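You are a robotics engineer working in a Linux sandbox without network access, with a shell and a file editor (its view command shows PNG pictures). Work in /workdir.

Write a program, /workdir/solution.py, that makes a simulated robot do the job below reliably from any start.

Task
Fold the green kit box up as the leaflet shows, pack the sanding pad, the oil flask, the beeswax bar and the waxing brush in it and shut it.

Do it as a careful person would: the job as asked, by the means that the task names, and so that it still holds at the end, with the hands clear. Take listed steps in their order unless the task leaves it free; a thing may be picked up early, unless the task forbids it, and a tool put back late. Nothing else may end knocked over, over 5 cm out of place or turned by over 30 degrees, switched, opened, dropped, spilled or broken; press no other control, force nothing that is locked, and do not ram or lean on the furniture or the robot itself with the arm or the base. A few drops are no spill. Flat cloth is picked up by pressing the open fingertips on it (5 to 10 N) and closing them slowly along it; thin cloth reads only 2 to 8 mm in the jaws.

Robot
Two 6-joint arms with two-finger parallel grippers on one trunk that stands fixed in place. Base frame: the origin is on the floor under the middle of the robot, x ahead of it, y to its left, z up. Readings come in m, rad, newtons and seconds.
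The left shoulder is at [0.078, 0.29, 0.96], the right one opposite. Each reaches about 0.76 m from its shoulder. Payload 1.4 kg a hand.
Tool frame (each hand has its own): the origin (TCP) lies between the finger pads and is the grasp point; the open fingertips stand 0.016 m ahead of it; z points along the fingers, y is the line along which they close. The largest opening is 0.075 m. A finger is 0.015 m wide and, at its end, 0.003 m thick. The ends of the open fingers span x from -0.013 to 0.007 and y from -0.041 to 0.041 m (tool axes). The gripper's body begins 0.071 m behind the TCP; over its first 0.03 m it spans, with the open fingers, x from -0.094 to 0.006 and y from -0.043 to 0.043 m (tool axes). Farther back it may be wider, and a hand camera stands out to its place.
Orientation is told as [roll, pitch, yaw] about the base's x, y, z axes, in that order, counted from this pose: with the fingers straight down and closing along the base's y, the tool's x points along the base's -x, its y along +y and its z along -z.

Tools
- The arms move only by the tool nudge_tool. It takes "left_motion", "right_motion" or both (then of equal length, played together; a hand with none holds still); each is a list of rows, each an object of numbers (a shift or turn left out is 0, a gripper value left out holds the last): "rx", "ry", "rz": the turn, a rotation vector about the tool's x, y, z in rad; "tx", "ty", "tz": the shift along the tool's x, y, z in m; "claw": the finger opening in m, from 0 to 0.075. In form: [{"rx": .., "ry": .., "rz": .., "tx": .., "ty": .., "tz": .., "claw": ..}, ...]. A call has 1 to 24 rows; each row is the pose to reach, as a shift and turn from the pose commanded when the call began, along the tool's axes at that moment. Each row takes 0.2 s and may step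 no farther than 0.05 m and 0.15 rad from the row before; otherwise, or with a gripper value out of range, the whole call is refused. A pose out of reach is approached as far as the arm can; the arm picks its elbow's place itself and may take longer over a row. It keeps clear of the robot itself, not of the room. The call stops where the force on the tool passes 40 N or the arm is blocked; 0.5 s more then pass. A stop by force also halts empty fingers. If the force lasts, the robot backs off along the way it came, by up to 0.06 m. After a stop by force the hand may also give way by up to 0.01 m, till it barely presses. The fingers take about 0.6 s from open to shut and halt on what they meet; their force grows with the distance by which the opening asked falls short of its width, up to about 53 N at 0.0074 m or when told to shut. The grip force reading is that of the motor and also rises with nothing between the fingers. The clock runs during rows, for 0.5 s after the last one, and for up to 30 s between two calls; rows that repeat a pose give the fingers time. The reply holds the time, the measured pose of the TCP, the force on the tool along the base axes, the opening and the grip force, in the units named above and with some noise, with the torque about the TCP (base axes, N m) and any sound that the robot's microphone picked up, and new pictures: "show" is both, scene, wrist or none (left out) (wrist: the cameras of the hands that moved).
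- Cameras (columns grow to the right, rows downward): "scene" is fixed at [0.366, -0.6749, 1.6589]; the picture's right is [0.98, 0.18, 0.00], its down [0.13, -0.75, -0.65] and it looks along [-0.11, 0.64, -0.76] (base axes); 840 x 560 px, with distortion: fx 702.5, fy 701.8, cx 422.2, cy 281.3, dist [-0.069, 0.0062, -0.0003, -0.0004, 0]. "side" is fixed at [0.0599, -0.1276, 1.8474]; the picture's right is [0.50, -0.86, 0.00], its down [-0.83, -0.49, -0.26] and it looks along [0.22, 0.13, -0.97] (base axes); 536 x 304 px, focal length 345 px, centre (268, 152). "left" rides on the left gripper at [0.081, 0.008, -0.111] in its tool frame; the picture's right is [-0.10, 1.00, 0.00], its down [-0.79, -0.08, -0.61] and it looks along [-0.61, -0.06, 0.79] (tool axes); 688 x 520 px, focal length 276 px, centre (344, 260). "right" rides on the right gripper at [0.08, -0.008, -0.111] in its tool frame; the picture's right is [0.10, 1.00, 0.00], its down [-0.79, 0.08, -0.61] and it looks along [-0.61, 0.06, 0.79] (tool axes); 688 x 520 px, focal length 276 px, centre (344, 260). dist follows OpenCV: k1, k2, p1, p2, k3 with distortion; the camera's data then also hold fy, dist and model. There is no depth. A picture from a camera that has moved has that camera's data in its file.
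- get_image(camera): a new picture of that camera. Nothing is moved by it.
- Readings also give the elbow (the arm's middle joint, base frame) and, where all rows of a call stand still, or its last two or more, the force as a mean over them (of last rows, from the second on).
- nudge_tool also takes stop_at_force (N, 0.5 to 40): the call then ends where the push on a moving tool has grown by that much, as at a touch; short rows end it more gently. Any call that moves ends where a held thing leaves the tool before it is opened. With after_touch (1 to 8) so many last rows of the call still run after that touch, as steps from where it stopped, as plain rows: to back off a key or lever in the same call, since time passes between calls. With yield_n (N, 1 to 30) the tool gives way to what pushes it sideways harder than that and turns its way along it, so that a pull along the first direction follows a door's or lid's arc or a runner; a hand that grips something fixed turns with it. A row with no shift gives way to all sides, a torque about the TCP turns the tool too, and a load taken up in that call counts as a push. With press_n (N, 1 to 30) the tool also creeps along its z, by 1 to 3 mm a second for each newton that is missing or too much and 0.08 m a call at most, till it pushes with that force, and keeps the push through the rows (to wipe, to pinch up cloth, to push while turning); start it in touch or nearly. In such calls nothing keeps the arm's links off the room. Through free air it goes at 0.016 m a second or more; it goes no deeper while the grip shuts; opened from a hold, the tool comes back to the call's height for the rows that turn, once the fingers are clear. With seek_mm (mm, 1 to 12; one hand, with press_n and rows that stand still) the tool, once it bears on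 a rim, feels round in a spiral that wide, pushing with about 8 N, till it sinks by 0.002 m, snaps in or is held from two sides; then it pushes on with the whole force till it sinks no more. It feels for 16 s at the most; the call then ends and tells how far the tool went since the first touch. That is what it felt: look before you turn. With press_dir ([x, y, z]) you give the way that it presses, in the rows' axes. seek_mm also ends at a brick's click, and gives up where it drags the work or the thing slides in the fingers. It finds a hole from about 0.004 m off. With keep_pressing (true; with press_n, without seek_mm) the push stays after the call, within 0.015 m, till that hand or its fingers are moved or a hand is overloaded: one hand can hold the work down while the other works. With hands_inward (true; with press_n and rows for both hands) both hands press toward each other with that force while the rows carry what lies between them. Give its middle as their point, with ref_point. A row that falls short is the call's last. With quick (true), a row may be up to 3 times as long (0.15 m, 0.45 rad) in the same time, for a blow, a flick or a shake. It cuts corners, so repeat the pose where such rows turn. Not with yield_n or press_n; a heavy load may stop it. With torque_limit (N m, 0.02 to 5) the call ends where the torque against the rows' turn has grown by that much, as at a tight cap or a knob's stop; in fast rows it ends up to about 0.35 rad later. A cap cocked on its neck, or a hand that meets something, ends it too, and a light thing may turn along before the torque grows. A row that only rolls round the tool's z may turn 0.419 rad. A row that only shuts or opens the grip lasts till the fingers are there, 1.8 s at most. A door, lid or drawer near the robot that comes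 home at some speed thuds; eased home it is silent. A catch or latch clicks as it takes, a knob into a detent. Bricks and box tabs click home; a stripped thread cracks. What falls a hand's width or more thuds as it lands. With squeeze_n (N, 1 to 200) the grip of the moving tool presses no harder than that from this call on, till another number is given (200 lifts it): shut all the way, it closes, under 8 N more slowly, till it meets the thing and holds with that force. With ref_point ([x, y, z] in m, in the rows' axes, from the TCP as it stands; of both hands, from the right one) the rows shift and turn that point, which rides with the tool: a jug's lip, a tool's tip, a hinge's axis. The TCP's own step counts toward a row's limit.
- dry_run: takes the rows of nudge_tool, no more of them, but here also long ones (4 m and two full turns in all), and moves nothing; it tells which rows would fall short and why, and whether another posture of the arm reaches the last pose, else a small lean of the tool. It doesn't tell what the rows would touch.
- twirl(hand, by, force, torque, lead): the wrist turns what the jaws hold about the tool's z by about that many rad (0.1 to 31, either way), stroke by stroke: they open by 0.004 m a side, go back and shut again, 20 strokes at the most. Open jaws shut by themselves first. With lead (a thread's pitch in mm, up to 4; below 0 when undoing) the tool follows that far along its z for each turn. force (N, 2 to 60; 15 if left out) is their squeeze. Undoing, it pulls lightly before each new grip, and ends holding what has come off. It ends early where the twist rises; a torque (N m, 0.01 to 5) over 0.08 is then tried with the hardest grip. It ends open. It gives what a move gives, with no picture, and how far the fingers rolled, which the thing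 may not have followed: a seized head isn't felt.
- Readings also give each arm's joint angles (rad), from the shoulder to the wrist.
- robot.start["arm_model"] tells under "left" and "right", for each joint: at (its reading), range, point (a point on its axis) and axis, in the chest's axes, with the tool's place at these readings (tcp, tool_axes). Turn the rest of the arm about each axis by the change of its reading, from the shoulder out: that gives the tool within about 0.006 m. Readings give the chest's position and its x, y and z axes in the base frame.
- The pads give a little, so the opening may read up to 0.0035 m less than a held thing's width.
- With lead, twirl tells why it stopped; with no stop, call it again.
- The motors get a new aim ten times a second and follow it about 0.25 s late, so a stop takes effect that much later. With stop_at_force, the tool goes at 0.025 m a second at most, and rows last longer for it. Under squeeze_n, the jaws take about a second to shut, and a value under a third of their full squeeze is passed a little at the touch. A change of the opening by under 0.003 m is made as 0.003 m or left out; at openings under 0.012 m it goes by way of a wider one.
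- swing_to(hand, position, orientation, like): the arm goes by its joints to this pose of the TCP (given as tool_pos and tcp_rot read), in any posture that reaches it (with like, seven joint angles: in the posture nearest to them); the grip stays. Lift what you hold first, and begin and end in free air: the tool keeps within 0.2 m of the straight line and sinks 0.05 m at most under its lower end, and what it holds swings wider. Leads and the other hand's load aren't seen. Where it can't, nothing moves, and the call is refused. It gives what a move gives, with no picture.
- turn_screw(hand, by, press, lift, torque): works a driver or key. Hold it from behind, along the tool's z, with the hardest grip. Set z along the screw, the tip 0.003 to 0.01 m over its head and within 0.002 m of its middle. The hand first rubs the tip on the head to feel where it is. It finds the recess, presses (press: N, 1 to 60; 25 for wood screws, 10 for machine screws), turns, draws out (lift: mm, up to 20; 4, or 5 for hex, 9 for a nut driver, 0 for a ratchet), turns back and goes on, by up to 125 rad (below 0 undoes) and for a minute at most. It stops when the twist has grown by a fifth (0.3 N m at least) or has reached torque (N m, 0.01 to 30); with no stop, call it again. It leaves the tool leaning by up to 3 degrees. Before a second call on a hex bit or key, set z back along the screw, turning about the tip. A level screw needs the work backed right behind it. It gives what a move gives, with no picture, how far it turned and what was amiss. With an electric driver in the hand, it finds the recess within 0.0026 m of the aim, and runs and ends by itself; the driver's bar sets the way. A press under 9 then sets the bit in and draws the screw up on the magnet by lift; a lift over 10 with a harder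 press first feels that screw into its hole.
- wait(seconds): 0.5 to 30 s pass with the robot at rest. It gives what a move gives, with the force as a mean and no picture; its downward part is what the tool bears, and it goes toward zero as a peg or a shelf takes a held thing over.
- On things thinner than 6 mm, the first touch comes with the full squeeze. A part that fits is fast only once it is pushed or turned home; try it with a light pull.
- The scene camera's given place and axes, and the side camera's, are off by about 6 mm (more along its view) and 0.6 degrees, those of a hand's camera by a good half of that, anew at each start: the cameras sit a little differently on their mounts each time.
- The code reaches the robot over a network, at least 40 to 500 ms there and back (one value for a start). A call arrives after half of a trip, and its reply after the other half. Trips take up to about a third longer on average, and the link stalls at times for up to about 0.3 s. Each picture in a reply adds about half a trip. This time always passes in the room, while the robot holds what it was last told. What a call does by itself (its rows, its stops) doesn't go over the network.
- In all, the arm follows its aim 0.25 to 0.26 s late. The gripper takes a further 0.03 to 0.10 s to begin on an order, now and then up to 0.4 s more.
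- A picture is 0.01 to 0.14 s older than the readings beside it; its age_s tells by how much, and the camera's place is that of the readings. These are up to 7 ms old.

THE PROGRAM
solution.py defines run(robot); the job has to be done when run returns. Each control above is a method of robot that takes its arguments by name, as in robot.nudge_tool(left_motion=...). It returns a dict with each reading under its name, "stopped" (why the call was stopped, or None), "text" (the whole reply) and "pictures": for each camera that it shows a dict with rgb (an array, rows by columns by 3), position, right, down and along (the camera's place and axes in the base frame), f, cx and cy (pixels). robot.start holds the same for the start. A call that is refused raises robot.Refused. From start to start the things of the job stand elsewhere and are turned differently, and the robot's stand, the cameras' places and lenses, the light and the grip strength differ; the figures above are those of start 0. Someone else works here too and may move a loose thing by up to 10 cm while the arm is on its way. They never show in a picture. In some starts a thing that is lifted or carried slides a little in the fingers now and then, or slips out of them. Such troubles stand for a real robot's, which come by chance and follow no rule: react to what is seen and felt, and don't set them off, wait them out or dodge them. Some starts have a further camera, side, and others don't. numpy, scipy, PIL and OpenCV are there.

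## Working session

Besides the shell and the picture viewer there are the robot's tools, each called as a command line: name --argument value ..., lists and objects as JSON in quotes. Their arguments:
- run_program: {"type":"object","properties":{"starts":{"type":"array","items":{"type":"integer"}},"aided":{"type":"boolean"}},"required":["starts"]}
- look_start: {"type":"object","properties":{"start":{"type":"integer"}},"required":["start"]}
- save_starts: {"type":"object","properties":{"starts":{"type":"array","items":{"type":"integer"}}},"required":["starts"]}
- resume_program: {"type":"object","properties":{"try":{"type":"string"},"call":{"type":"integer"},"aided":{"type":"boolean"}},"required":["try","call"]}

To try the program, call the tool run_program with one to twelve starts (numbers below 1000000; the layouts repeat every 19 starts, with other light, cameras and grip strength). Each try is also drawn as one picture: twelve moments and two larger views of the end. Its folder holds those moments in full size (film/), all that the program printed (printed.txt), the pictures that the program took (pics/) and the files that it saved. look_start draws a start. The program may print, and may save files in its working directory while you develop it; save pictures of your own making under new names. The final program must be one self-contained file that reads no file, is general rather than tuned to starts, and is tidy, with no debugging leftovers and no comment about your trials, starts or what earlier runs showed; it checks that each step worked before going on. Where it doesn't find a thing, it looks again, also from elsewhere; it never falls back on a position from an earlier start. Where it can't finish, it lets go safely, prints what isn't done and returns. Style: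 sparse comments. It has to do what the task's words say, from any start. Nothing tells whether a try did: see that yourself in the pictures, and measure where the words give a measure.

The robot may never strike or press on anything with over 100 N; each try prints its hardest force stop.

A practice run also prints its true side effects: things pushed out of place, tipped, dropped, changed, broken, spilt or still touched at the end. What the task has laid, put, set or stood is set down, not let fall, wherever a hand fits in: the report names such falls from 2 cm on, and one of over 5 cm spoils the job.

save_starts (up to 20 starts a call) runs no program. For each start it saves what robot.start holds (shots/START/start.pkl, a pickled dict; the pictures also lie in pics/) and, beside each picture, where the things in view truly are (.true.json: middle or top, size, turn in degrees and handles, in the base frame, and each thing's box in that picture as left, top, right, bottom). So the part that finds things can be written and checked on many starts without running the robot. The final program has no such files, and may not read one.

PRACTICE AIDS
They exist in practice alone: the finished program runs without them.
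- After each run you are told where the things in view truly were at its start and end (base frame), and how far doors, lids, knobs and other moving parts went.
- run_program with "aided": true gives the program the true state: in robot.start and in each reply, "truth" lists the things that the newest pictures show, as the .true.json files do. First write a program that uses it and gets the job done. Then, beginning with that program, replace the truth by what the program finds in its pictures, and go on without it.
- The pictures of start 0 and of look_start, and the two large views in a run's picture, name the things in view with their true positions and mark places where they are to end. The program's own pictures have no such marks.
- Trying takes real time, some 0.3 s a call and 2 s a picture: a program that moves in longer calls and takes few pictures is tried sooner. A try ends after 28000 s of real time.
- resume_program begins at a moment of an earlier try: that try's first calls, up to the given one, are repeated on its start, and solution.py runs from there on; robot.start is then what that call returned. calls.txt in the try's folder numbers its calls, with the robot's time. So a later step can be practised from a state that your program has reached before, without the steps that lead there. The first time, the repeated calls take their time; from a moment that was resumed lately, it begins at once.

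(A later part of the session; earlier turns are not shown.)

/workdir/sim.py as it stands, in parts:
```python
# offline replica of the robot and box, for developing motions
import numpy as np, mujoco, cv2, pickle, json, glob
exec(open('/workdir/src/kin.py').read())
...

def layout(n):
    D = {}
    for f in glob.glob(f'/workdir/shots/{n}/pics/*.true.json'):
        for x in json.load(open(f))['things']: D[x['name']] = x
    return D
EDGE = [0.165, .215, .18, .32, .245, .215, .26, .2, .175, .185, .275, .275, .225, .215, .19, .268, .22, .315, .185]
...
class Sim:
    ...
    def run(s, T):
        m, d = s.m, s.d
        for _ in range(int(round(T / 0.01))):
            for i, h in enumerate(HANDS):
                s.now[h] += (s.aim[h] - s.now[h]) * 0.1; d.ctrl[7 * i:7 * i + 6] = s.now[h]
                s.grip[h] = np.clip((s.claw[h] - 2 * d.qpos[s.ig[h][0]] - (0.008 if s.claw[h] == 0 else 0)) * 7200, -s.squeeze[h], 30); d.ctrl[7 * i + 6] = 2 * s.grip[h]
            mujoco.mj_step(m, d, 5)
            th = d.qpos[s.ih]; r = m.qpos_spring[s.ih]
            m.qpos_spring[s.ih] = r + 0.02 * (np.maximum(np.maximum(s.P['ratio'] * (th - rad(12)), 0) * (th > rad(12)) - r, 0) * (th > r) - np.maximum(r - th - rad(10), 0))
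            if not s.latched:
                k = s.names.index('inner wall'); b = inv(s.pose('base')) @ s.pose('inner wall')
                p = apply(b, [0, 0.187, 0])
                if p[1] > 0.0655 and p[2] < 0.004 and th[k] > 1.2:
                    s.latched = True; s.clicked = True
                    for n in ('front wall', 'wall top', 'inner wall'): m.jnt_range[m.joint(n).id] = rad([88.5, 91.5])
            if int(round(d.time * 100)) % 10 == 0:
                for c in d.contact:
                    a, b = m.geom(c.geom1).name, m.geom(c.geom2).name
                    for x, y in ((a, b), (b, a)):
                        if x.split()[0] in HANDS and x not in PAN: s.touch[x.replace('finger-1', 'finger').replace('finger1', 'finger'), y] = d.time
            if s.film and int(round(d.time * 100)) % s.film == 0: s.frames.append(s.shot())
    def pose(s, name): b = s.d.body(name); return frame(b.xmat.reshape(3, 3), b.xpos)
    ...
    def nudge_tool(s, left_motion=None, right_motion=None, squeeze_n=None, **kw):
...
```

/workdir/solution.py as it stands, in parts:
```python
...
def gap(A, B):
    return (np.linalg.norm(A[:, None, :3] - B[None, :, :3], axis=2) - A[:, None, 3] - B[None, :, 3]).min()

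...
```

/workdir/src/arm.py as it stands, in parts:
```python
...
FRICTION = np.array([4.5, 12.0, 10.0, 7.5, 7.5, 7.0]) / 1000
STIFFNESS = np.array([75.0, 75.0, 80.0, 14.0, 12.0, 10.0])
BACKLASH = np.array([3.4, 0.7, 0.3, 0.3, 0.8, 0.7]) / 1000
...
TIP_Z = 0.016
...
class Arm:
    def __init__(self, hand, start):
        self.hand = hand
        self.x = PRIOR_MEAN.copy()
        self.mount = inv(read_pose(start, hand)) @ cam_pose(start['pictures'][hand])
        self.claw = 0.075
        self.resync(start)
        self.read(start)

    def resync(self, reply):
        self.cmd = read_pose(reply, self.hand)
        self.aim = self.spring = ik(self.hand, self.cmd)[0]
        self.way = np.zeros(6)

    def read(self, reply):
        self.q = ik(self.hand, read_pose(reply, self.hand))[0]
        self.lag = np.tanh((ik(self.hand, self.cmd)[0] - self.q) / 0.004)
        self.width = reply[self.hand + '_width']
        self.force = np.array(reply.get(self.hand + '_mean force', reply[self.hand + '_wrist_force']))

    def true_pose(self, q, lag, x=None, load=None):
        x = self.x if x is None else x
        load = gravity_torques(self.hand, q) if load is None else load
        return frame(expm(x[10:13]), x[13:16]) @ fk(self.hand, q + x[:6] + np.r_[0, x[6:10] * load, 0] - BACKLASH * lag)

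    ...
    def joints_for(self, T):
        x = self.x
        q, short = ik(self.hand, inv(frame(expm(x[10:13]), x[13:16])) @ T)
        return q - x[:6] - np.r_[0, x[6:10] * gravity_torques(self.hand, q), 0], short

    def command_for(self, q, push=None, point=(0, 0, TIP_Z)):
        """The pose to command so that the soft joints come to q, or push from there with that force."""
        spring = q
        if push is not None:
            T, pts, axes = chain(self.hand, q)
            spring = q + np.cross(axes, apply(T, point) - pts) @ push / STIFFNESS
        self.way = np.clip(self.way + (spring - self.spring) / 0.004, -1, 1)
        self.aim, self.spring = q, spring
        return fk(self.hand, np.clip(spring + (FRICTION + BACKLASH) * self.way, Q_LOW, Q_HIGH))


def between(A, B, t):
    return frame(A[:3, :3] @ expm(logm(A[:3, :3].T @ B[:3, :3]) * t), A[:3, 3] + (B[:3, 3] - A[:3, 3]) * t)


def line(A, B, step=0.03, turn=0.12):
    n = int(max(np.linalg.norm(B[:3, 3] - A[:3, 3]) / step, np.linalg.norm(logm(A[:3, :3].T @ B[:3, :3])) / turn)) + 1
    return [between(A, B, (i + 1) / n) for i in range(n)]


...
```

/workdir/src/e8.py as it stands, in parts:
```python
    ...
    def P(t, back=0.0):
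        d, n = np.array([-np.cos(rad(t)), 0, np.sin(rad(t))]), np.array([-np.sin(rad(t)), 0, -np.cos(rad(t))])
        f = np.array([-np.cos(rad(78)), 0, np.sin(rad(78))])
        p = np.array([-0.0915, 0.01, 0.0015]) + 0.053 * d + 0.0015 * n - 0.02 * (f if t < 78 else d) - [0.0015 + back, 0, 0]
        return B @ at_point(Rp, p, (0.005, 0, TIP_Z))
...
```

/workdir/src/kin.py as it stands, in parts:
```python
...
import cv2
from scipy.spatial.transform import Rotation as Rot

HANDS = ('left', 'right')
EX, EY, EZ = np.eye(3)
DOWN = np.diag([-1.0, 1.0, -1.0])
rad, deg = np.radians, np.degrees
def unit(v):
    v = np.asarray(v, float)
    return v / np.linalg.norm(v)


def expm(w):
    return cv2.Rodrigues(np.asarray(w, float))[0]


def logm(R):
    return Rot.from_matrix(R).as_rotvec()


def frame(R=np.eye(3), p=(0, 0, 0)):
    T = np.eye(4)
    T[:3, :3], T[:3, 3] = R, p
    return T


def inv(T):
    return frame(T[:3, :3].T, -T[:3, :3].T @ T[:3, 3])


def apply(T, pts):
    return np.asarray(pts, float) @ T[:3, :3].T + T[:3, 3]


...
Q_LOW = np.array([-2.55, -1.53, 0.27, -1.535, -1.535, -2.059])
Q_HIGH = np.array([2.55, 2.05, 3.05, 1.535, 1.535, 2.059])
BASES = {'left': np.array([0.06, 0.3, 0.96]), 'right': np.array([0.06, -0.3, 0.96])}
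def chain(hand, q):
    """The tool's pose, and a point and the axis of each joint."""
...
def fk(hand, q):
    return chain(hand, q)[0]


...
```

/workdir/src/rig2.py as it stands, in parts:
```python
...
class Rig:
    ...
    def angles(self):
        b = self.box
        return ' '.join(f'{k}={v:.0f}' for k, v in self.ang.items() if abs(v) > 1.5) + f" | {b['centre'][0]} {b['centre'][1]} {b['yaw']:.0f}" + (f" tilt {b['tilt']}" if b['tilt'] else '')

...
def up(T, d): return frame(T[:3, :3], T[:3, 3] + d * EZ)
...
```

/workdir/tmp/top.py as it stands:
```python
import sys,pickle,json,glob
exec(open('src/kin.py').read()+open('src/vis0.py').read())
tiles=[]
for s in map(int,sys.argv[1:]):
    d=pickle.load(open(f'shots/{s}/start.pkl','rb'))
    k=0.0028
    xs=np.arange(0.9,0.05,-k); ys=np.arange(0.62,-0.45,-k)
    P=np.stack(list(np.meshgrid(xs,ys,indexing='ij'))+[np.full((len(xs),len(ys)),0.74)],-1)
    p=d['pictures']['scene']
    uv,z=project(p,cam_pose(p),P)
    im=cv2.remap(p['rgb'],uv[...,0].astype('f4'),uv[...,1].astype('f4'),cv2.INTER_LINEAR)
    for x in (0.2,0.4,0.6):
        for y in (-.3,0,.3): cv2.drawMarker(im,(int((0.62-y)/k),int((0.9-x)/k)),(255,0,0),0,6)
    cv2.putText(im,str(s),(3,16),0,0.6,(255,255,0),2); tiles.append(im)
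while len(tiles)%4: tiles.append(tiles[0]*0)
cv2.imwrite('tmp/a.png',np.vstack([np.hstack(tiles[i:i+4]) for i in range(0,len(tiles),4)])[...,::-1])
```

resume_program --try "013_start15" --call 106 --aided true

```text
start 15: the program ran to its end; ended at 329 s after 41 calls; force stops 0; side effects: care box is still touched; picture: runs/016_start15/film.png
truly, at the start (base frame, m): green kit box middle [0.437, 0.067, 0.741], turned 166.0 degrees; sanding pad middle [0.413, -0.312, 0.749], turned 79.0 degrees; green kit box inside top [0.437, 0.066, 0.743], turned 166.0 degrees; oil flask middle [0.683, -0.333, 0.749], turned 162.0 degrees; beeswax bar middle [0.541, -0.334, 0.749], turned 72.0 degrees; waxing brush middle [0.314, -0.339, 0.749], turned -85.0 degrees; green kit box right back ear middle [0.298, -0.001, 0.741], turned to 0.0 degrees (shut 90.0, open 0.0); green kit box right lid wing middle [0.285, -0.1, 0.741], turned to 0.0 degrees (shut 90.0, open 0.0); green kit box right side middle [0.322, 0.096, 0.741], turned to 0.0 degrees (shut 90.0, open 0.0); green kit box lid flap middle [0.368, -0.211, 0.741], turned to 0.0 degrees (shut 90.0, open 0.0); green kit box back wall middle [0.413, -0.031, 0.741], turned to -0.0 degrees (shut 90.0, open 0.0); green kit box lid middle [0.39, -0.123, 0.741], turned to -0.0 degrees (shut 90.0, open 0.0); green kit box right front ear middle [0.347, 0.193, 0.741], turned to -0.0 degrees (shut 90.0, open 0.0); green kit box left lid wing middle [0.493, -0.152, 0.741], turned to 0.0 degrees (shut 90.0, open 0.0); green kit box left back ear middle [0.527, -0.058, 0.741], turned to 0.0 degrees (shut 90.0, open 0.0); green kit box front wall middle [0.461, 0.165, 0.741], turned to -0.0 degrees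 (shut 90.0, open 0.0)
truly, at the end (base frame, m): green kit box middle [0.438, 0.074, 0.741], turned 158.0 degrees; sanding pad middle [0.413, -0.312, 0.749], turned 79.0 degrees; green kit box inside top [0.438, 0.072, 0.743], turned 158.0 degrees; oil flask middle [0.683, -0.333, 0.749], turned 162.0 degrees; beeswax bar middle [0.541, -0.334, 0.749], turned 72.0 degrees; waxing brush middle [0.314, -0.339, 0.749], turned -85.0 degrees; green kit box right side middle [0.353, 0.108, 0.768], turned to 90.0 degrees (shut 90.0, open 0.0); green kit box left side middle [0.548, 0.03, 0.742], turned to 0.2 degrees (shut 90.0, open 0.0); green kit box right front ear middle [0.37, 0.201, 0.768], turned to -38.9 degrees (shut 90.0, open 0.0); green kit box left back ear middle [0.511, -0.063, 0.742], turned to 1.2 degrees (shut 90.0, open 0.0); green kit box back wall middle [0.401, -0.02, 0.741], turned to 0.1 degrees (shut 90.0, open 0.0); green kit box right back ear middle [0.302, 0.027, 0.768], turned to -38.9 degrees (shut 90.0, open 0.0); green kit box left front ear middle [0.585, 0.123, 0.742], turned to 0.1 degrees (shut 90.0, open 0.0); green kit box front wall middle [0.475, 0.168, 0.742], turned to 0.0 degrees (shut 90.0, open 0.0); green kit box wall top middle [0.486, 0.195, 0.742], turned to -0.0 degrees (shut 90.0, open 0.0); green kit box left lid wing middle [0.464, -0.151, 0.742], turned to 0.1 degrees (shut 90.0, open 0.0)
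truly, parts that move: green kit box right back ear turns from 90 (shut) to 0 (open) degrees: 0 at the start, -78.4 to 1 on the way, -38.9 at the end; green kit box right lid wing turns from 90 (shut) to 0 (open) degrees: 0 at the start, 0 to 0 on the way, 0 at the end; green kit box right side turns from 90 (shut) to 0 (open) degrees: 0 at the start, 0 to 161.3 on the way, 90 at the end; green kit box lid flap turns from 90 (shut) to 0 (open) degrees: 0 at the start, 0 to 0 on the way, 0 at the end; green kit box back wall turns from 90 (shut) to 0 (open) degrees: -0 at the start, -0 to 0.1 on the way, 0.1 at the end; green kit box lid turns from 90 (shut) to 0 (open) degrees: -0 at the start, -0 to -0 on the way, -0 at the end; green kit box right front ear turns from 90 (shut) to 0 (open) degrees: -0 at the start, -78.4 to -0 on the way, -38.9 at the end; green kit box left lid wing turns from 90 (shut) to 0 (open) degrees: 0 at the start, 0 to 0.1 on the way, 0.1 at the end
5.7 -1.6] F [-7.8 -1.8  1.7] ns=95 | 0.437 0.074 158
 t 115 err [-4.   0.5 -0.3] e [25.1  5.3 -1.4] F [-7.6 -1.5  3.2] ns=105 | 0.437 0.074 158
 t 115 err [-0.9  0.5 -1.2] e [25.7  5.  -0.6] F [-10.9  -0.8   3.2] ns=111 | 0.437 0.074 158
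  set ns=58 | 0.438 0.074 158
 t 68 err [-7.9 -0.2  1.2] e [ 5.5  0.1 -0.8] F [-4.7 -1.   1.1] ns=64 | 0.438 0.074 158
 t 77 err [-6.7 -0.1  2. ] e [10.2  0.2 -2.2] F [-6.7 -0.   1. ] ns=75 | 0.438 0.074 158
 t 87 err [-1.6  0.   1.5] e [11.3  0.1 -3.3] F [-2.4 -1.8  1.7] ns=87 | 0.438 0.074 158
 t 97 err [-2.3 -0.  -0. ] e [12.9  0.2 -3.2] F [-6.3 -0.8  2.4] ns=92 | 0.438 0.074 158
 t 106 err [-6.3 -0.2 -1.9] e [17.4  0.3 -1.9] F [-7.7 -0.9  2.3] ns=94 | 0.438 0.074 158
 t 116 err [-6.4 -0.3 -0.9] e [21.8  0.5 -1.3] F [-8.2 -1.1  1.7] ns=102 | 0.438 0.074 158
 t 126 err [-4.2 -0.  -0. ] e [24.8  0.5 -1.3] F [-7.9 -1.   2.3] ns=115 | 0.438 0.074 158
 t 135 err [-1.8 -0.3 -0.5] e [26.1  0.7 -0.9] F [-8.7 -0.7  3.3] ns=130 | 0.438 0.074 158
 t 145 err [-3.3 -0.1  1.9] e [28.3  0.7 -2.2] F [-11.1  -0.1   4.1] ns=135 | 0.438 0.074 158
 t 145 err [-2.9 -0.   1.3] e [30.4  0.7 -3.2] F [-9.9 -1.4  6.1] ns=136 nfe=-3 nbe=-3 | 0.438 0.074 158
  set ns=74 | 0.438 0.074 158
 t 84 err [-5.6  0.8  2. ] e [ 3.9 -0.6 -1.4] F [-5.4 -0.   0.2] ns=80 | 0.438 0.074 158
 t 93 err [-1.9  0.3  1.9] e [ 5.2 -0.8 -2.7] F [-4.8 -0.9  0.4] ns=90 | 0.438 0.074 158
 t 103 err [-4.1 -0.   0.2] e [ 8.1 -0.8 -2.9] F [-6.2 -1.7  0.8] ns=96 | 0.438 0.074 158
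 t 113 err [-3.7 -0.1 -0.5] e [10.7 -0.7 -2.5] F [-8.7 -0.5  1. ] ns=106 | 0.438 0.074 158
 t 122 err [-3.2 -0.3  0.2] e [13.  -0.4 -2.7] F [-7.5 -0.6  3.2] ns=115 | 0.438 0.074 158
 t 132 err [-2.1 -0.2  0.1] e [14.4 -0.3 -2.8] F [-8.2 -0.4  2.8] ns=127 | 0.438 0.074 158
 t 141 err [-2.2 -0.1  1.1] e [16.  -0.2 -3.6] F [-9.  -0.9  4.3] ns=135 | 0.438 0.074 158
 t 151 err [-4.  -0.3  4.6] e [18.8 -0.  -6.8] F [-10.4  -0.3   7.8] ns=137 nfe=-5 nbe=-5 | 0.438 0.074 158
 t 161 err [-4.6 -0.4  7.8] e [ 22.    0.3 -12.2] F [-10.8  -0.   11.5] ns=141 nfe=-12 nbe=-12 | 0.438 0.074 158
 t 170 err [-4.1 -0.2 10.9] e [ 24.8   0.4 -19.9] F [-13.4  -0.   17.7] ns=146 nfe=-23 nbe=-23 | 0.438 0.074 158
 t 180 err [-2.6 -0.7 13.5] e [ 26.6   1.  -29.3] F [-14.7   1.   23.8] ns=151 nfe=-42 nbe=-42 | 0.438 0.074 158
 t 180 err [-0.2 -0.6  8.3] e [ 26.8   1.4 -35.1] F [-15.6   0.2  28. ] ns=161 nfe=-78 nbe=-78 | 0.438 0.074 158
  set ns=90 nfe=-39 nbe=-39 | 0.438 0.074 158
later ns=90 nfe=-39 nbe=-39 | 0.438 0.074 158
```

```bash
cd /workdir && python3 tmp/top.py 0 1 2 3 4 5 6 7 8 9 10 11 12 13 14 15 16 17 18 && python3 - <<'EOF'
import sim, numpy as np
for n in range(19):
    b=sim.layout(n)['green kit box']; c=b['centre']
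    print(n, c[:2], b['yaw'], 'xe',sim.EDGE[n], 'dx %.3f'%(c[0]-sim.EDGE[n]), 'dR %.3f dL %.3f'%(np.hypot(c[0]-.06,c[1]+.3),np.hypot(c[0]-.06,c[1]-.3)))
EOF
```

```text
0 [0.372, 0.185] 178.0 xe 0.165 dx 0.207 dR 0.577 dL 0.333
1 [0.389, 0.067] -161.0 xe 0.215 dx 0.174 dR 0.493 dL 0.403
2 [0.373, 0.142] 163.0 xe 0.18 dx 0.193 dR 0.542 dL 0.351
3 [0.442, 0.1] 171.0 xe 0.32 dx 0.122 dR 0.553 dL 0.431
4 [0.442, 0.198] -167.0 xe 0.245 dx 0.197 dR 0.628 dL 0.395
5 [0.353, 0.142] -154.0 xe 0.215 dx 0.138 dR 0.530 dL 0.333
6 [0.44, 0.203] 144.0 xe 0.26 dx 0.180 dR 0.630 dL 0.392
7 [0.386, 0.179] 151.0 xe 0.2 dx 0.186 dR 0.579 dL 0.348
8 [0.351, 0.25] 162.0 xe 0.175 dx 0.176 dR 0.622 dL 0.295
9 [0.392, 0.052] -176.0 xe 0.185 dx 0.207 dR 0.484 dL 0.414
10 [0.452, 0.103] 163.0 xe 0.275 dx 0.177 dR 0.562 dL 0.439
11 [0.474, 0.137] -172.0 xe 0.275 dx 0.199 dR 0.602 dL 0.445
12 [0.417, 0.144] 175.0 xe 0.225 dx 0.192 dR 0.570 dL 0.390
13 [0.394, 0.242] 159.0 xe 0.215 dx 0.179 dR 0.637 dL 0.339
14 [0.389, 0.133] -178.0 xe 0.19 dx 0.199 dR 0.544 dL 0.369
15 [0.437, 0.067] 166.0 xe 0.268 dx 0.169 dR 0.526 dL 0.443
16 [0.344, 0.096] 163.0 xe 0.22 dx 0.124 dR 0.487 dL 0.350
17 [0.462, 0.049] -7.0 xe 0.315 dx 0.147 dR 0.532 dL 0.474
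18 [0.353, 0.135] -164.0 xe 0.185 dx 0.168 dR 0.524 dL 0.336
```

View /workdir/tmp/a.png

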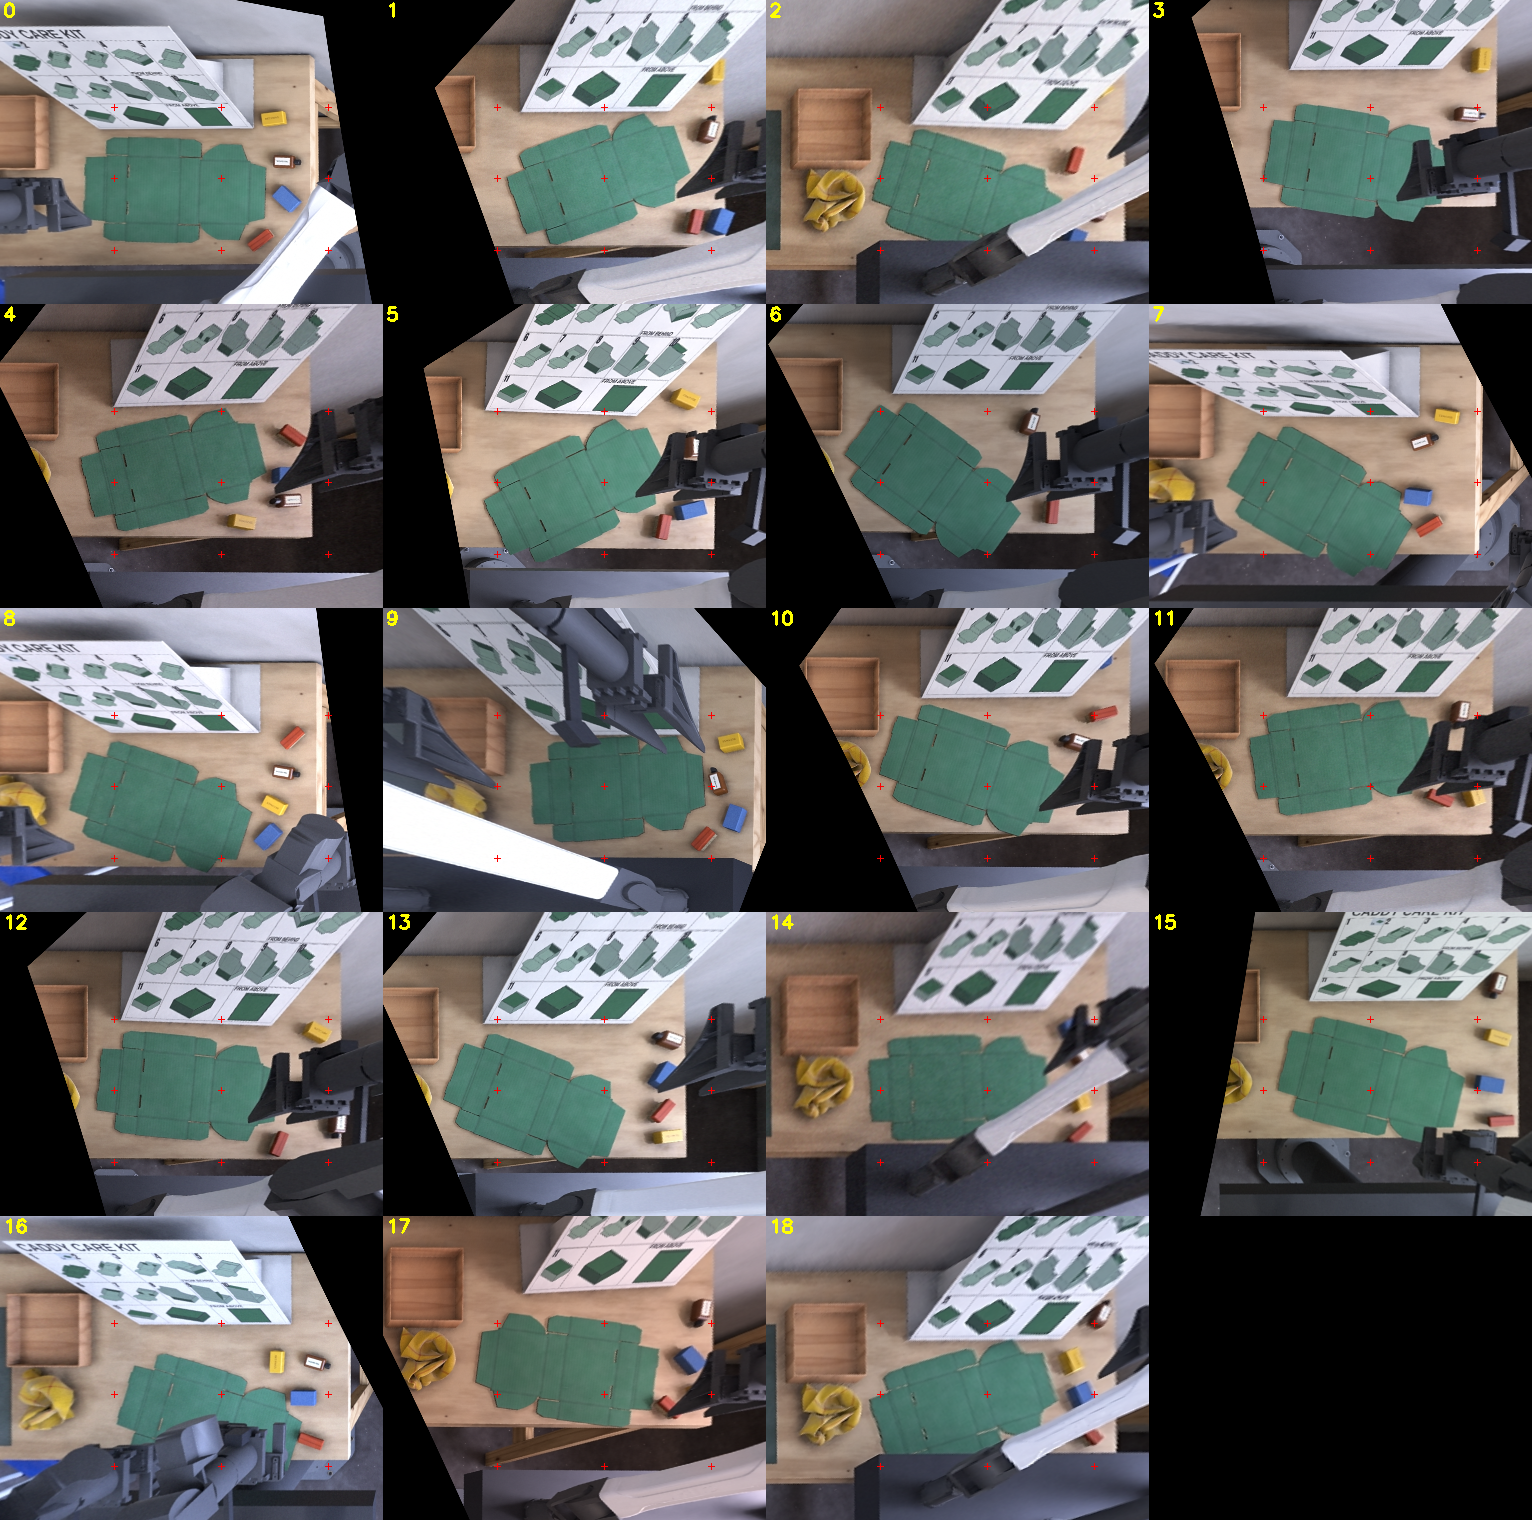

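```bash
cd /workdir && mkdir -p old && mv src/e[1-8].py src/rig[01].py old/ && cp src/rig2.py src/ops0.py src/geo.py old/ && cat > src/box.py <<'EOF'


# ---------------------------------------------------------------- the box
# Flat, in mm: the base's middle is the origin, the front wall lies toward +y and the lid toward -y.
TABLE = 0.74
CARD = 0.003


def panel_table():
    """For each panel: its parent, a point of its crease, the way it runs from there, and its outline."""
    def rect(x0, x1, y0, y1):
        return [(x0, y0), (x1, y0), (x1, y1), (x0, y1)]
    wing = [(87.1, -134), (96, -136), (105.5, -142.3), (114.5, -152.8), (123.3, -166.5), (131.8, -183), (131.8, -242.4), (87.1, -259.5)]
    ear = [(95, 70.8), (142.6, 70.8), (142.6, 112), (132.7, 131), (95, 131)]
    table = {
        'base': (None, (0, 0), (1, 0), rect(-91.5, 91.5, -74.1, 74.1)),
        'front wall': ('base', (0, 74.1), (0, 1), rect(-92.8, 92.8, 74.1, 127)),
        'wall top': ('front wall', (0, 127), (0, 1), rect(-88.8, 88.8, 127, 134)),
        'inner wall': ('wall top', (0, 134), (0, 1), [(-88.6, 134), (88.6, 134), (85.3, 186), (-85.3, 186)]),
        'back wall': ('base', (0, -74.1), (0, -1), rect(-91.8, 91.8, -127.1, -74.1)),
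        'lid': ('back wall', (0, -127.1), (0, -1), rect(-87.3, 87.3, -264.9, -127.1)),
        'flap': ('lid', (0, -264.9), (0, -1), [(-82, -264.9), (82, -264.9), (71.5, -309.4), (-71.5, -309.4)])}
    for s, name in ((1, 'left'), (-1, 'right')):
        table[name + ' side'] = ('base', (91.5 * s, 0), (s, 0), rect(91.5 * s, 144.6 * s, -72.2, 72.2))
        table[name + ' wing'] = ('lid', (87.1 * s, -212), (s, 0), [(x * s, y) for x, y in wing])
        for t, end in ((1, 'front'), (-1, 'back')):
            table[f'{name} {end} ear'] = (name + ' side', (118.8 * s, 70.8 * t), (0, t), [(x * s, y * t) for x, y in ear])
    return table


class Panel:
    """Its own frame lies in the crease, x running out along the card and z out of its inner face."""

    def __init__(self, parent, pivot, out, outline):
        self.parent = parent
        self.flat = frame(np.c_[[*out, 0], [-out[1], out[0], 0], EZ], np.r_[pivot, 1.5] / 1000)
        self.outline = apply(inv(self.flat), np.c_[outline, np.full(len(outline), 1.5)] / 1000)
        self.low, self.high = self.outline.min(0) - EZ * CARD / 2, self.outline.max(0) + EZ * CARD / 2
        self.length = self.high[0]


PANELS = {name: Panel(*entry) for name, entry in panel_table().items()}
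LINKS = {name: inv(PANELS[p.parent].flat) @ p.flat if p.parent else p.flat for name, p in PANELS.items()}


def bend(angle):
    c, s = np.cos(rad(angle)), np.sin(rad(angle))
    return frame([[c, 0, -s], [0, 1, 0], [s, 0, c]])


def kept_angle(angle):
    """What a crease keeps of a fold."""
    return max(0.0, 0.56 * (angle - 12), 0.65 * angle - 14.4)


class Box:
    def __init__(self, pose, angles=None):
        self.pose, self.angles = pose, dict(angles or dict.fromkeys(PANELS, 0.0))
        self.frames = {}
        for name, panel in PANELS.items():
            self.frames[name] = self.frames.get(panel.parent, pose) @ LINKS[name] @ bend(self.angles[name])

    def folded(self, angles):
        return Box(self.pose, {**self.angles, **angles})

    def moved(self, pose):
        return Box(pose, self.angles)

    def crease(self, name):
        return self.frames[PANELS[name].parent] @ LINKS[name]

    def gaps(self, spheres, names=PANELS):
        out = np.full(len(spheres), 1.0)
        for name in names:
            F, panel = self.frames[name], PANELS[name]
            p = (spheres[:, :3] - F[:3, 3]) @ F[:3, :3]
            out = np.minimum(out, np.linalg.norm(p - np.clip(p, panel.low, panel.high), axis=1))
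        return out - spheres[:, 3]
EOF
cat > src/geo.py <<'EOF'


# ---------------------------------------------------------------- shapes of the hands
OPEN = 0.075
# a finger from its tip back, in mm: z, the x of its sloping back, its thickness; its front is at x = 7
PROFILE = np.array([(16, -3, 1.5), (-13, -25, 6), (-36, -48, 14), (-55, -92, 21), (-71, -92, 21)])


def finger_at(z):
    return [np.interp(-z, -PROFILE[:, 0], PROFILE[:, i]) for i in (1, 2)]


def finger_spheres():
    out = []
    for z in (15, 9, 2, -6, -15, -25, -37, -50, -64):
        back, thick = finger_at(z)
        out += [(x, thick / 2, z, thick / 2) for x in np.linspace(back + thick / 4, 7 - thick / 2, int((7 - back) / max(thick, 9)) + 2)]
    return np.array(out) / 1000


def finger_edges():
    out = []
    for z in np.arange(16, -56, -1.5):
        back, thick = finger_at(z)
        out += [(x, y, z) for x in (7, back) for y in (0, thick)]
    return np.array(out) / 1000


FINGER, EDGES = finger_spheres(), finger_edges()
BODY = np.array([(x, y, -86, 19) for x in (-80, -56, -32, -8) for y in (-29, 0, 29)] + [(-44, 0, z, 32) for z in (-115, -140, -165, -190)]
                + [(x, 0, -123, 9) for x in (0, 15, 30, 45, 60)] + [(86, 0, -120, 24)]) / 1000
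# how far each sphere of an arm lies behind the fingertips
SETBACK = np.r_[np.tile(TIP_Z - FINGER[:, 2], 2), TIP_Z - BODY[:, 2], np.full(14, 0.3)]


def arm_spheres(hand, T, width, q):
    own = np.vstack([(FINGER + [0, width / 2, 0, 0]) * [1, s, 1, 1] for s in (1, -1)] + [BODY])
    _, pts, axes = chain(hand, q)
    links = [np.r_[pts[4] + 0.06 * s * axes[4], 0.04] for s in (1, -1)] + [np.r_[pts[3], 0.05]]
    links += [np.r_[a + (b - a) * t, 0.045] for a, b, n in ((pts[3], pts[2], 6), (pts[2], pts[1], 5)) for t in np.arange(1, n + 1) / n]
    return np.vstack([np.c_[apply(T, own[:, :3]), own[:, 3]], links])


def gaps_between(A, B):
    return (cdist(A[:, :3], B[:, :3]) - B[:, 3]).min(1) - A[:, 3]


def gaps_to_block(spheres, F, low, high):
    p = (spheres[:, :3] - F[:3, 3]) @ F[:3, :3]
    return np.linalg.norm(p - np.clip(p, low, high), axis=1) - spheres[:, 3]


def turn(axis, degrees):
    return expm(np.asarray(axis, float) * rad(degrees))


def shifted(T, by):
    return frame(T[:3, :3], T[:3, 3] + by)
EOF
sed -i 's/^from scipy.spatial.transform import Rotation as Rot/from scipy.spatial.distance import cdist\nfrom scipy.spatial.transform import Rotation as Rot/; s/^import numpy as np/from itertools import product\n\nimport numpy as np/' src/kin.py
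cat > src/rig.py <<'EOF'


# ---------------------------------------------------------------- moving
class Trouble(Exception):
    pass


class Step:
    """A pose of the hand, with its opening, the force that it pushes with, and the box as it then stands."""

    def __init__(self, T, claw=None, push=None, point=(0, 0, TIP_Z), box=None):
        self.T, self.claw, self.push, self.point, self.box = T, claw, push, point, box


def other(hand):
    return HANDS[hand == 'left']


class Rig:
    def __init__(self, robot):
        self.robot, self.reply = robot, robot.start
        self.arms = {hand: Arm(hand, robot.start) for hand in HANDS}
        self.box = None
        self.leaflet_x = 0.55
        self.sounds = []

    def note(self, reply):
        self.reply = reply
        for arm in self.arms.values():
            arm.read(reply)
        self.sounds += [word for word in ('click', 'thud') if word in reply['text']]

    def send(self, paths, rest=0, **options):
        """Plays the steps of one or both hands; tells whether they ran to their end."""
        count = max(map(len, paths.values())) + rest
        rows, last = [], {hand: self.arms[hand].cmd for hand in paths}
        for i in range(count):
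            steps = {hand: path[min(i, len(path) - 1)] for hand, path in paths.items()}
            goal = {hand: self.arms[hand].command(step) for hand, step in steps.items()}
            parts = max(len(line(last[hand], goal[hand], 0.048, 0.145)) for hand in paths)
            rows += [{hand: (between(last[hand], goal[hand], (j + 1) / parts), steps[hand].claw) for hand in paths} for j in range(parts)]
            last = goal
        for k in range(0, len(rows), 24):
            motions = {hand + '_motion': self.arms[hand].rows([row[hand] for row in rows[k:k + 24]]) for hand in paths}
            reply = self.robot.nudge_tool(**motions, **options)
            if reply['stopped']:
                print('stopped:', reply['stopped'])
                for hand in paths:
                    self.arms[hand].resync(reply)
            self.note(reply)
            if reply['stopped']:
                return False
        return True

    def move(self, hand, T, claw=None, step=0.03, **options):
        return self.send({hand: [Step(P, claw) for P in line(self.arms[hand].goal, T, step)]}, **options)

    def follow(self, paths, limit=14.0, gain=0.7):
        """Goes step by step against a load, making up for what the soft joints fall short."""
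        for i in range(max(map(len, paths.values()))):
            self.send({hand: [path[min(i, len(path) - 1)]] for hand, path in paths.items()})
            for hand in paths:
                self.arms[hand].make_up(gain, limit)
            self.trace(paths, i)

    def trace(self, paths, i):
        pass

    def ease(self, hand, steps, rows=5):
        """Goes through the steps while giving up what follow has made up."""
        arm = self.arms[hand]
        arm.fade = arm.bias / rows
        self.send({hand: steps}, rest=max(0, rows - len(steps)))
        arm.bias, arm.fade = np.zeros(6), np.zeros(6)

    # ------------------------------------------------------------ choosing how to hold the hand
    def spheres(self, hand):
        arm = self.arms[hand]
        return arm_spheres(hand, arm.pose, arm.width, arm.q)

    def reach_cost(self, hand, T):
        q, short = self.arms[hand].joints_for(T)
        over = np.maximum(np.maximum(Q_LOW - q, q - Q_HIGH) + rad(12), 0) / rad(6)
        return (over ** 4).sum() + (max(0, short + 0.04) / 0.02) ** 4, q

    def room_cost(self, hand, step, q, rival, free=False):
        """How near the arm comes to the furniture, the box and the other arm; free: the fingertips count too."""
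        S = arm_spheres(hand, step.T, self.arms[hand].width if step.claw is None else step.claw, q)
        want = np.clip(0.2 * SETBACK - 0.006, 0.015 if free else -1, 0.025)
        near = (SETBACK > 0.05) | free
        leaflet = frame(turn(EY, 33), (self.leaflet_x, 0, TABLE))
        gaps = {'table': (S[:, 2] - S[:, 3] - TABLE - want)[near],
                'leaflet': gaps_to_block(S, leaflet, (0, -0.22, 0), (0.15, 0.26, 0.31)) - np.maximum(want, 0.004),
                'stand': (gaps_to_block(S, np.eye(4), (-0.3, -0.5, 0), (0.15, 0.5, 0.89)) - 0.02)[:-5],
                'box': ((step.box or self.box).gaps(S) - want * 0.7)[near],
                'arm': gaps_between(S, rival) - 0.02 if rival is not None else np.ones(1)}
        self.tight = {name: gap.min() for name, gap in gaps.items()}
        return sum((max(0, -gap) / 0.006) ** 3 for gap in self.tight.values())

    def cost(self, hand, steps, rival, ceiling=np.inf, free=False):
        reach = [self.reach_cost(hand, step.T) for step in steps]
        worst = max(c for c, _ in reach) + sum(np.abs(a[1] - b[1]).max() > 2.5 for a, b in zip(reach, reach[1:])) * 100
        room = 0.0
        for step, (_, q) in zip(steps, reach):
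            if worst + room >= ceiling:
                break
            room = max(room, self.room_cost(hand, step, q, rival, free))
        return worst + room

    def choose(self, hand, options, steps_of, rival=None):
        """Of (dislike, option) pairs, the option whose steps are best in reach and clear, and its cost."""
        rival = self.spheres(other(hand)) if rival is None else rival
        best, pick = np.inf, None
        for dislike, option in sorted(options, key=lambda pair: pair[0]):
            if dislike >= best:
                break
            cost = dislike + self.cost(hand, steps_of(option), rival, best - dislike)
            if cost < best:
                best, pick = cost, option
        return pick, best

    # ------------------------------------------------------------ through free air
    def joint_path(self, hand, poses):
        arm = self.arms[hand]
        qs = [arm.joints_for(T)[0] for T in poses]
        out = []
        for a, b in zip(qs, qs[1:]):
            count = int(np.abs(b - a).max() / 0.11) + 1
            out += [arm.true_pose(a + (b - a) * (i + 1) / count, np.zeros(6)) for i in range(count)]
        return out

    def raised(self, hand, T, height):
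        """The pose lifted till the fingertips are that high over the table, drawn in as far as the reach needs."""
        T = shifted(T, EZ * max(0, TABLE + height - apply(T, (0, 0, TIP_Z))[2]))
        inward = unit((BASES[hand] - T[:3, 3]) * [1, 1, 0])
        q = self.arms[hand].joints_for(T)[0]
        for _ in range(12):
            q, short = self.arms[hand].joints_for(T)
            if short < -0.01:
                break
            T = shifted(T, 0.01 * inward)
        return self.arms[hand].true_pose(np.clip(q, Q_LOW + 0.04, Q_HIGH - 0.04), np.zeros(6))

    def travel(self, hand, T, claw=None):
        """Up from where the hand is, over, and down to the pose."""
        arm, rival = self.arms[hand], self.spheres(other(hand))
        here, best = arm.goal, (np.inf, None)
        for dislike, height, by_home in ((0, 0.08, False), (0.5, 0.12, False), (1, 0.17, False), (1.5, 0.23, False), (2, 0.12, True), (3, 0.2, True)):
            if dislike >= best[0]:
                break
            top, over = self.raised(hand, here, height), self.raised(hand, T, height)
            across = self.joint_path(hand, [top] + [home_pose(hand)] * by_home + [over])
            cost = dislike + max(self.room_cost(hand, Step(P, claw), arm.joints_for(P)[0], rival, True) for P in [top] + across)
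            if cost < best[0]:
                best = cost, [Step(P) for P in self.joint_path(hand, [here] + line(here, top)[:-1] + [top])], across + self.joint_path(hand, line(over, T, 0.025))
        self.travel_cost = best[0]
        return self.send({hand: best[1] + [Step(P, claw) for P in best[2] + [T]]})


def home_pose(hand):
    return frame(DOWN, (0.33, 0.33 if hand == 'left' else -0.36, TABLE + 0.19))
EOF
python3 - <<'EOF'
s=open('/workdir/src/arm.py').read()
a=s.index("    def command_for(self"); b=s.index("def between(")
s=s[:a]+'''    def command(self, step):
        """The pose to command so that the soft joints come to the step's pose, or push from there with its force."""
        q, short = self.joints_for(step.T)
        if short > 0.02 or (q < Q_LOW - 0.15).any() or (q > Q_HIGH + 0.15).any():
            raise Trouble(f'a pose is out of the {self.hand} arm\\'s reach')
        self.bias = np.where(np.abs(self.bias) > np.abs(self.fade), self.bias - self.fade, 0)
        spring = q + self.bias
        if step.push is not None:
            spring = spring + self.levers(q, step.point) @ step.push / STIFFNESS
        self.way = np.clip(self.way + (spring - self.spring) / 0.004, -1, 1)
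        self.aim, self.spring = q, spring
        return fk(self.hand, np.clip(spring + (FRICTION + BACKLASH) * self.way, Q_LOW, Q_HIGH))

    def levers(self, q, point=(0, 0, TIP_Z)):
        T, pts, axes = chain(self.hand, q)
        return np.cross(axes, apply(T, point) - pts)

    def load(self, offsets):
        """The force at the fingertips that goes with these deflections of the joints."""
        return np.linalg.lstsq(self.levers(self.q) / (FRICTION * STIFFNESS)[:, None], offsets / FRICTION, rcond=None)[0]

    def make_up(self, gain, limit):
        self.bias = self.bias + gain * (self.aim - self.q + BACKLASH * self.lag)
        self.bias *= min(1.0, limit / (np.linalg.norm(self.load(self.bias)) + 1e-9))

    def rows(self, targets):
        out = []
        for T, claw in targets:
            D = inv(self.cmd) @ T
            out.append(dict(zip(('tx', 'ty', 'tz', 'rx', 'ry', 'rz'), map(float, np.r_[D[:3, 3], logm(D[:3, :3])]))))
            if claw is not None:
                out[-1]['claw'] = float(np.clip(claw, 0, OPEN))
        self.cmd = targets[-1][0]
        return out


'''+s[b:]
s=s.replace("        self.claw = 0.075\n","").replace("        self.way = np.zeros(6)\n","        self.way, self.bias, self.fade = np.zeros((3, 6))\n")
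s=s.replace("        self.force = np.array(","        self.grip = reply[self.hand + '_grip_force']\n        self.force = np.array(")
open('/workdir/src/arm.py','w').write(s)
s=open('/workdir/sim.py').read()
s=s.replace("np.maximum(np.maximum(s.P['ratio'] * (th - rad(12)), 0) * (th > rad(12)) - r, 0) * (th > r) - np.maximum(r - th - rad(10), 0))","np.maximum(np.minimum(np.maximum(kept(th), th * (th < 0) - rad(18) * 1e3 * (th > 0) - rad(18)), rad(95)) - r, 0) * (th > r + rad(10)) - np.maximum(r - th - rad(18) - 0.4 * np.maximum(-th - rad(15), 0), 0))")
s=s.replace("def layout(n):","def kept(th): return np.maximum(0.56 * (th - rad(12)), 0.65 * th - rad(14.4))\ndef layout(n):")
open('/workdir/sim.py','w').write(s)
EOF
grep -n "qpos_spring" sim.py
```

```text
100:            th = d.qpos[s.ih]; r = m.qpos_spring[s.ih]
101:            m.qpos_spring[s.ih] = r + 0.02 * (np.maximum(np.minimum(np.maximum(kept(th), th * (th < 0) - rad(18) * 1e3 * (th > 0) - rad(18)), rad(95)) - r, 0) * (th > r + rad(10)) - np.maximum(r - th - rad(18) - 0.4 * np.maximum(-th - rad(15), 0), 0))
```

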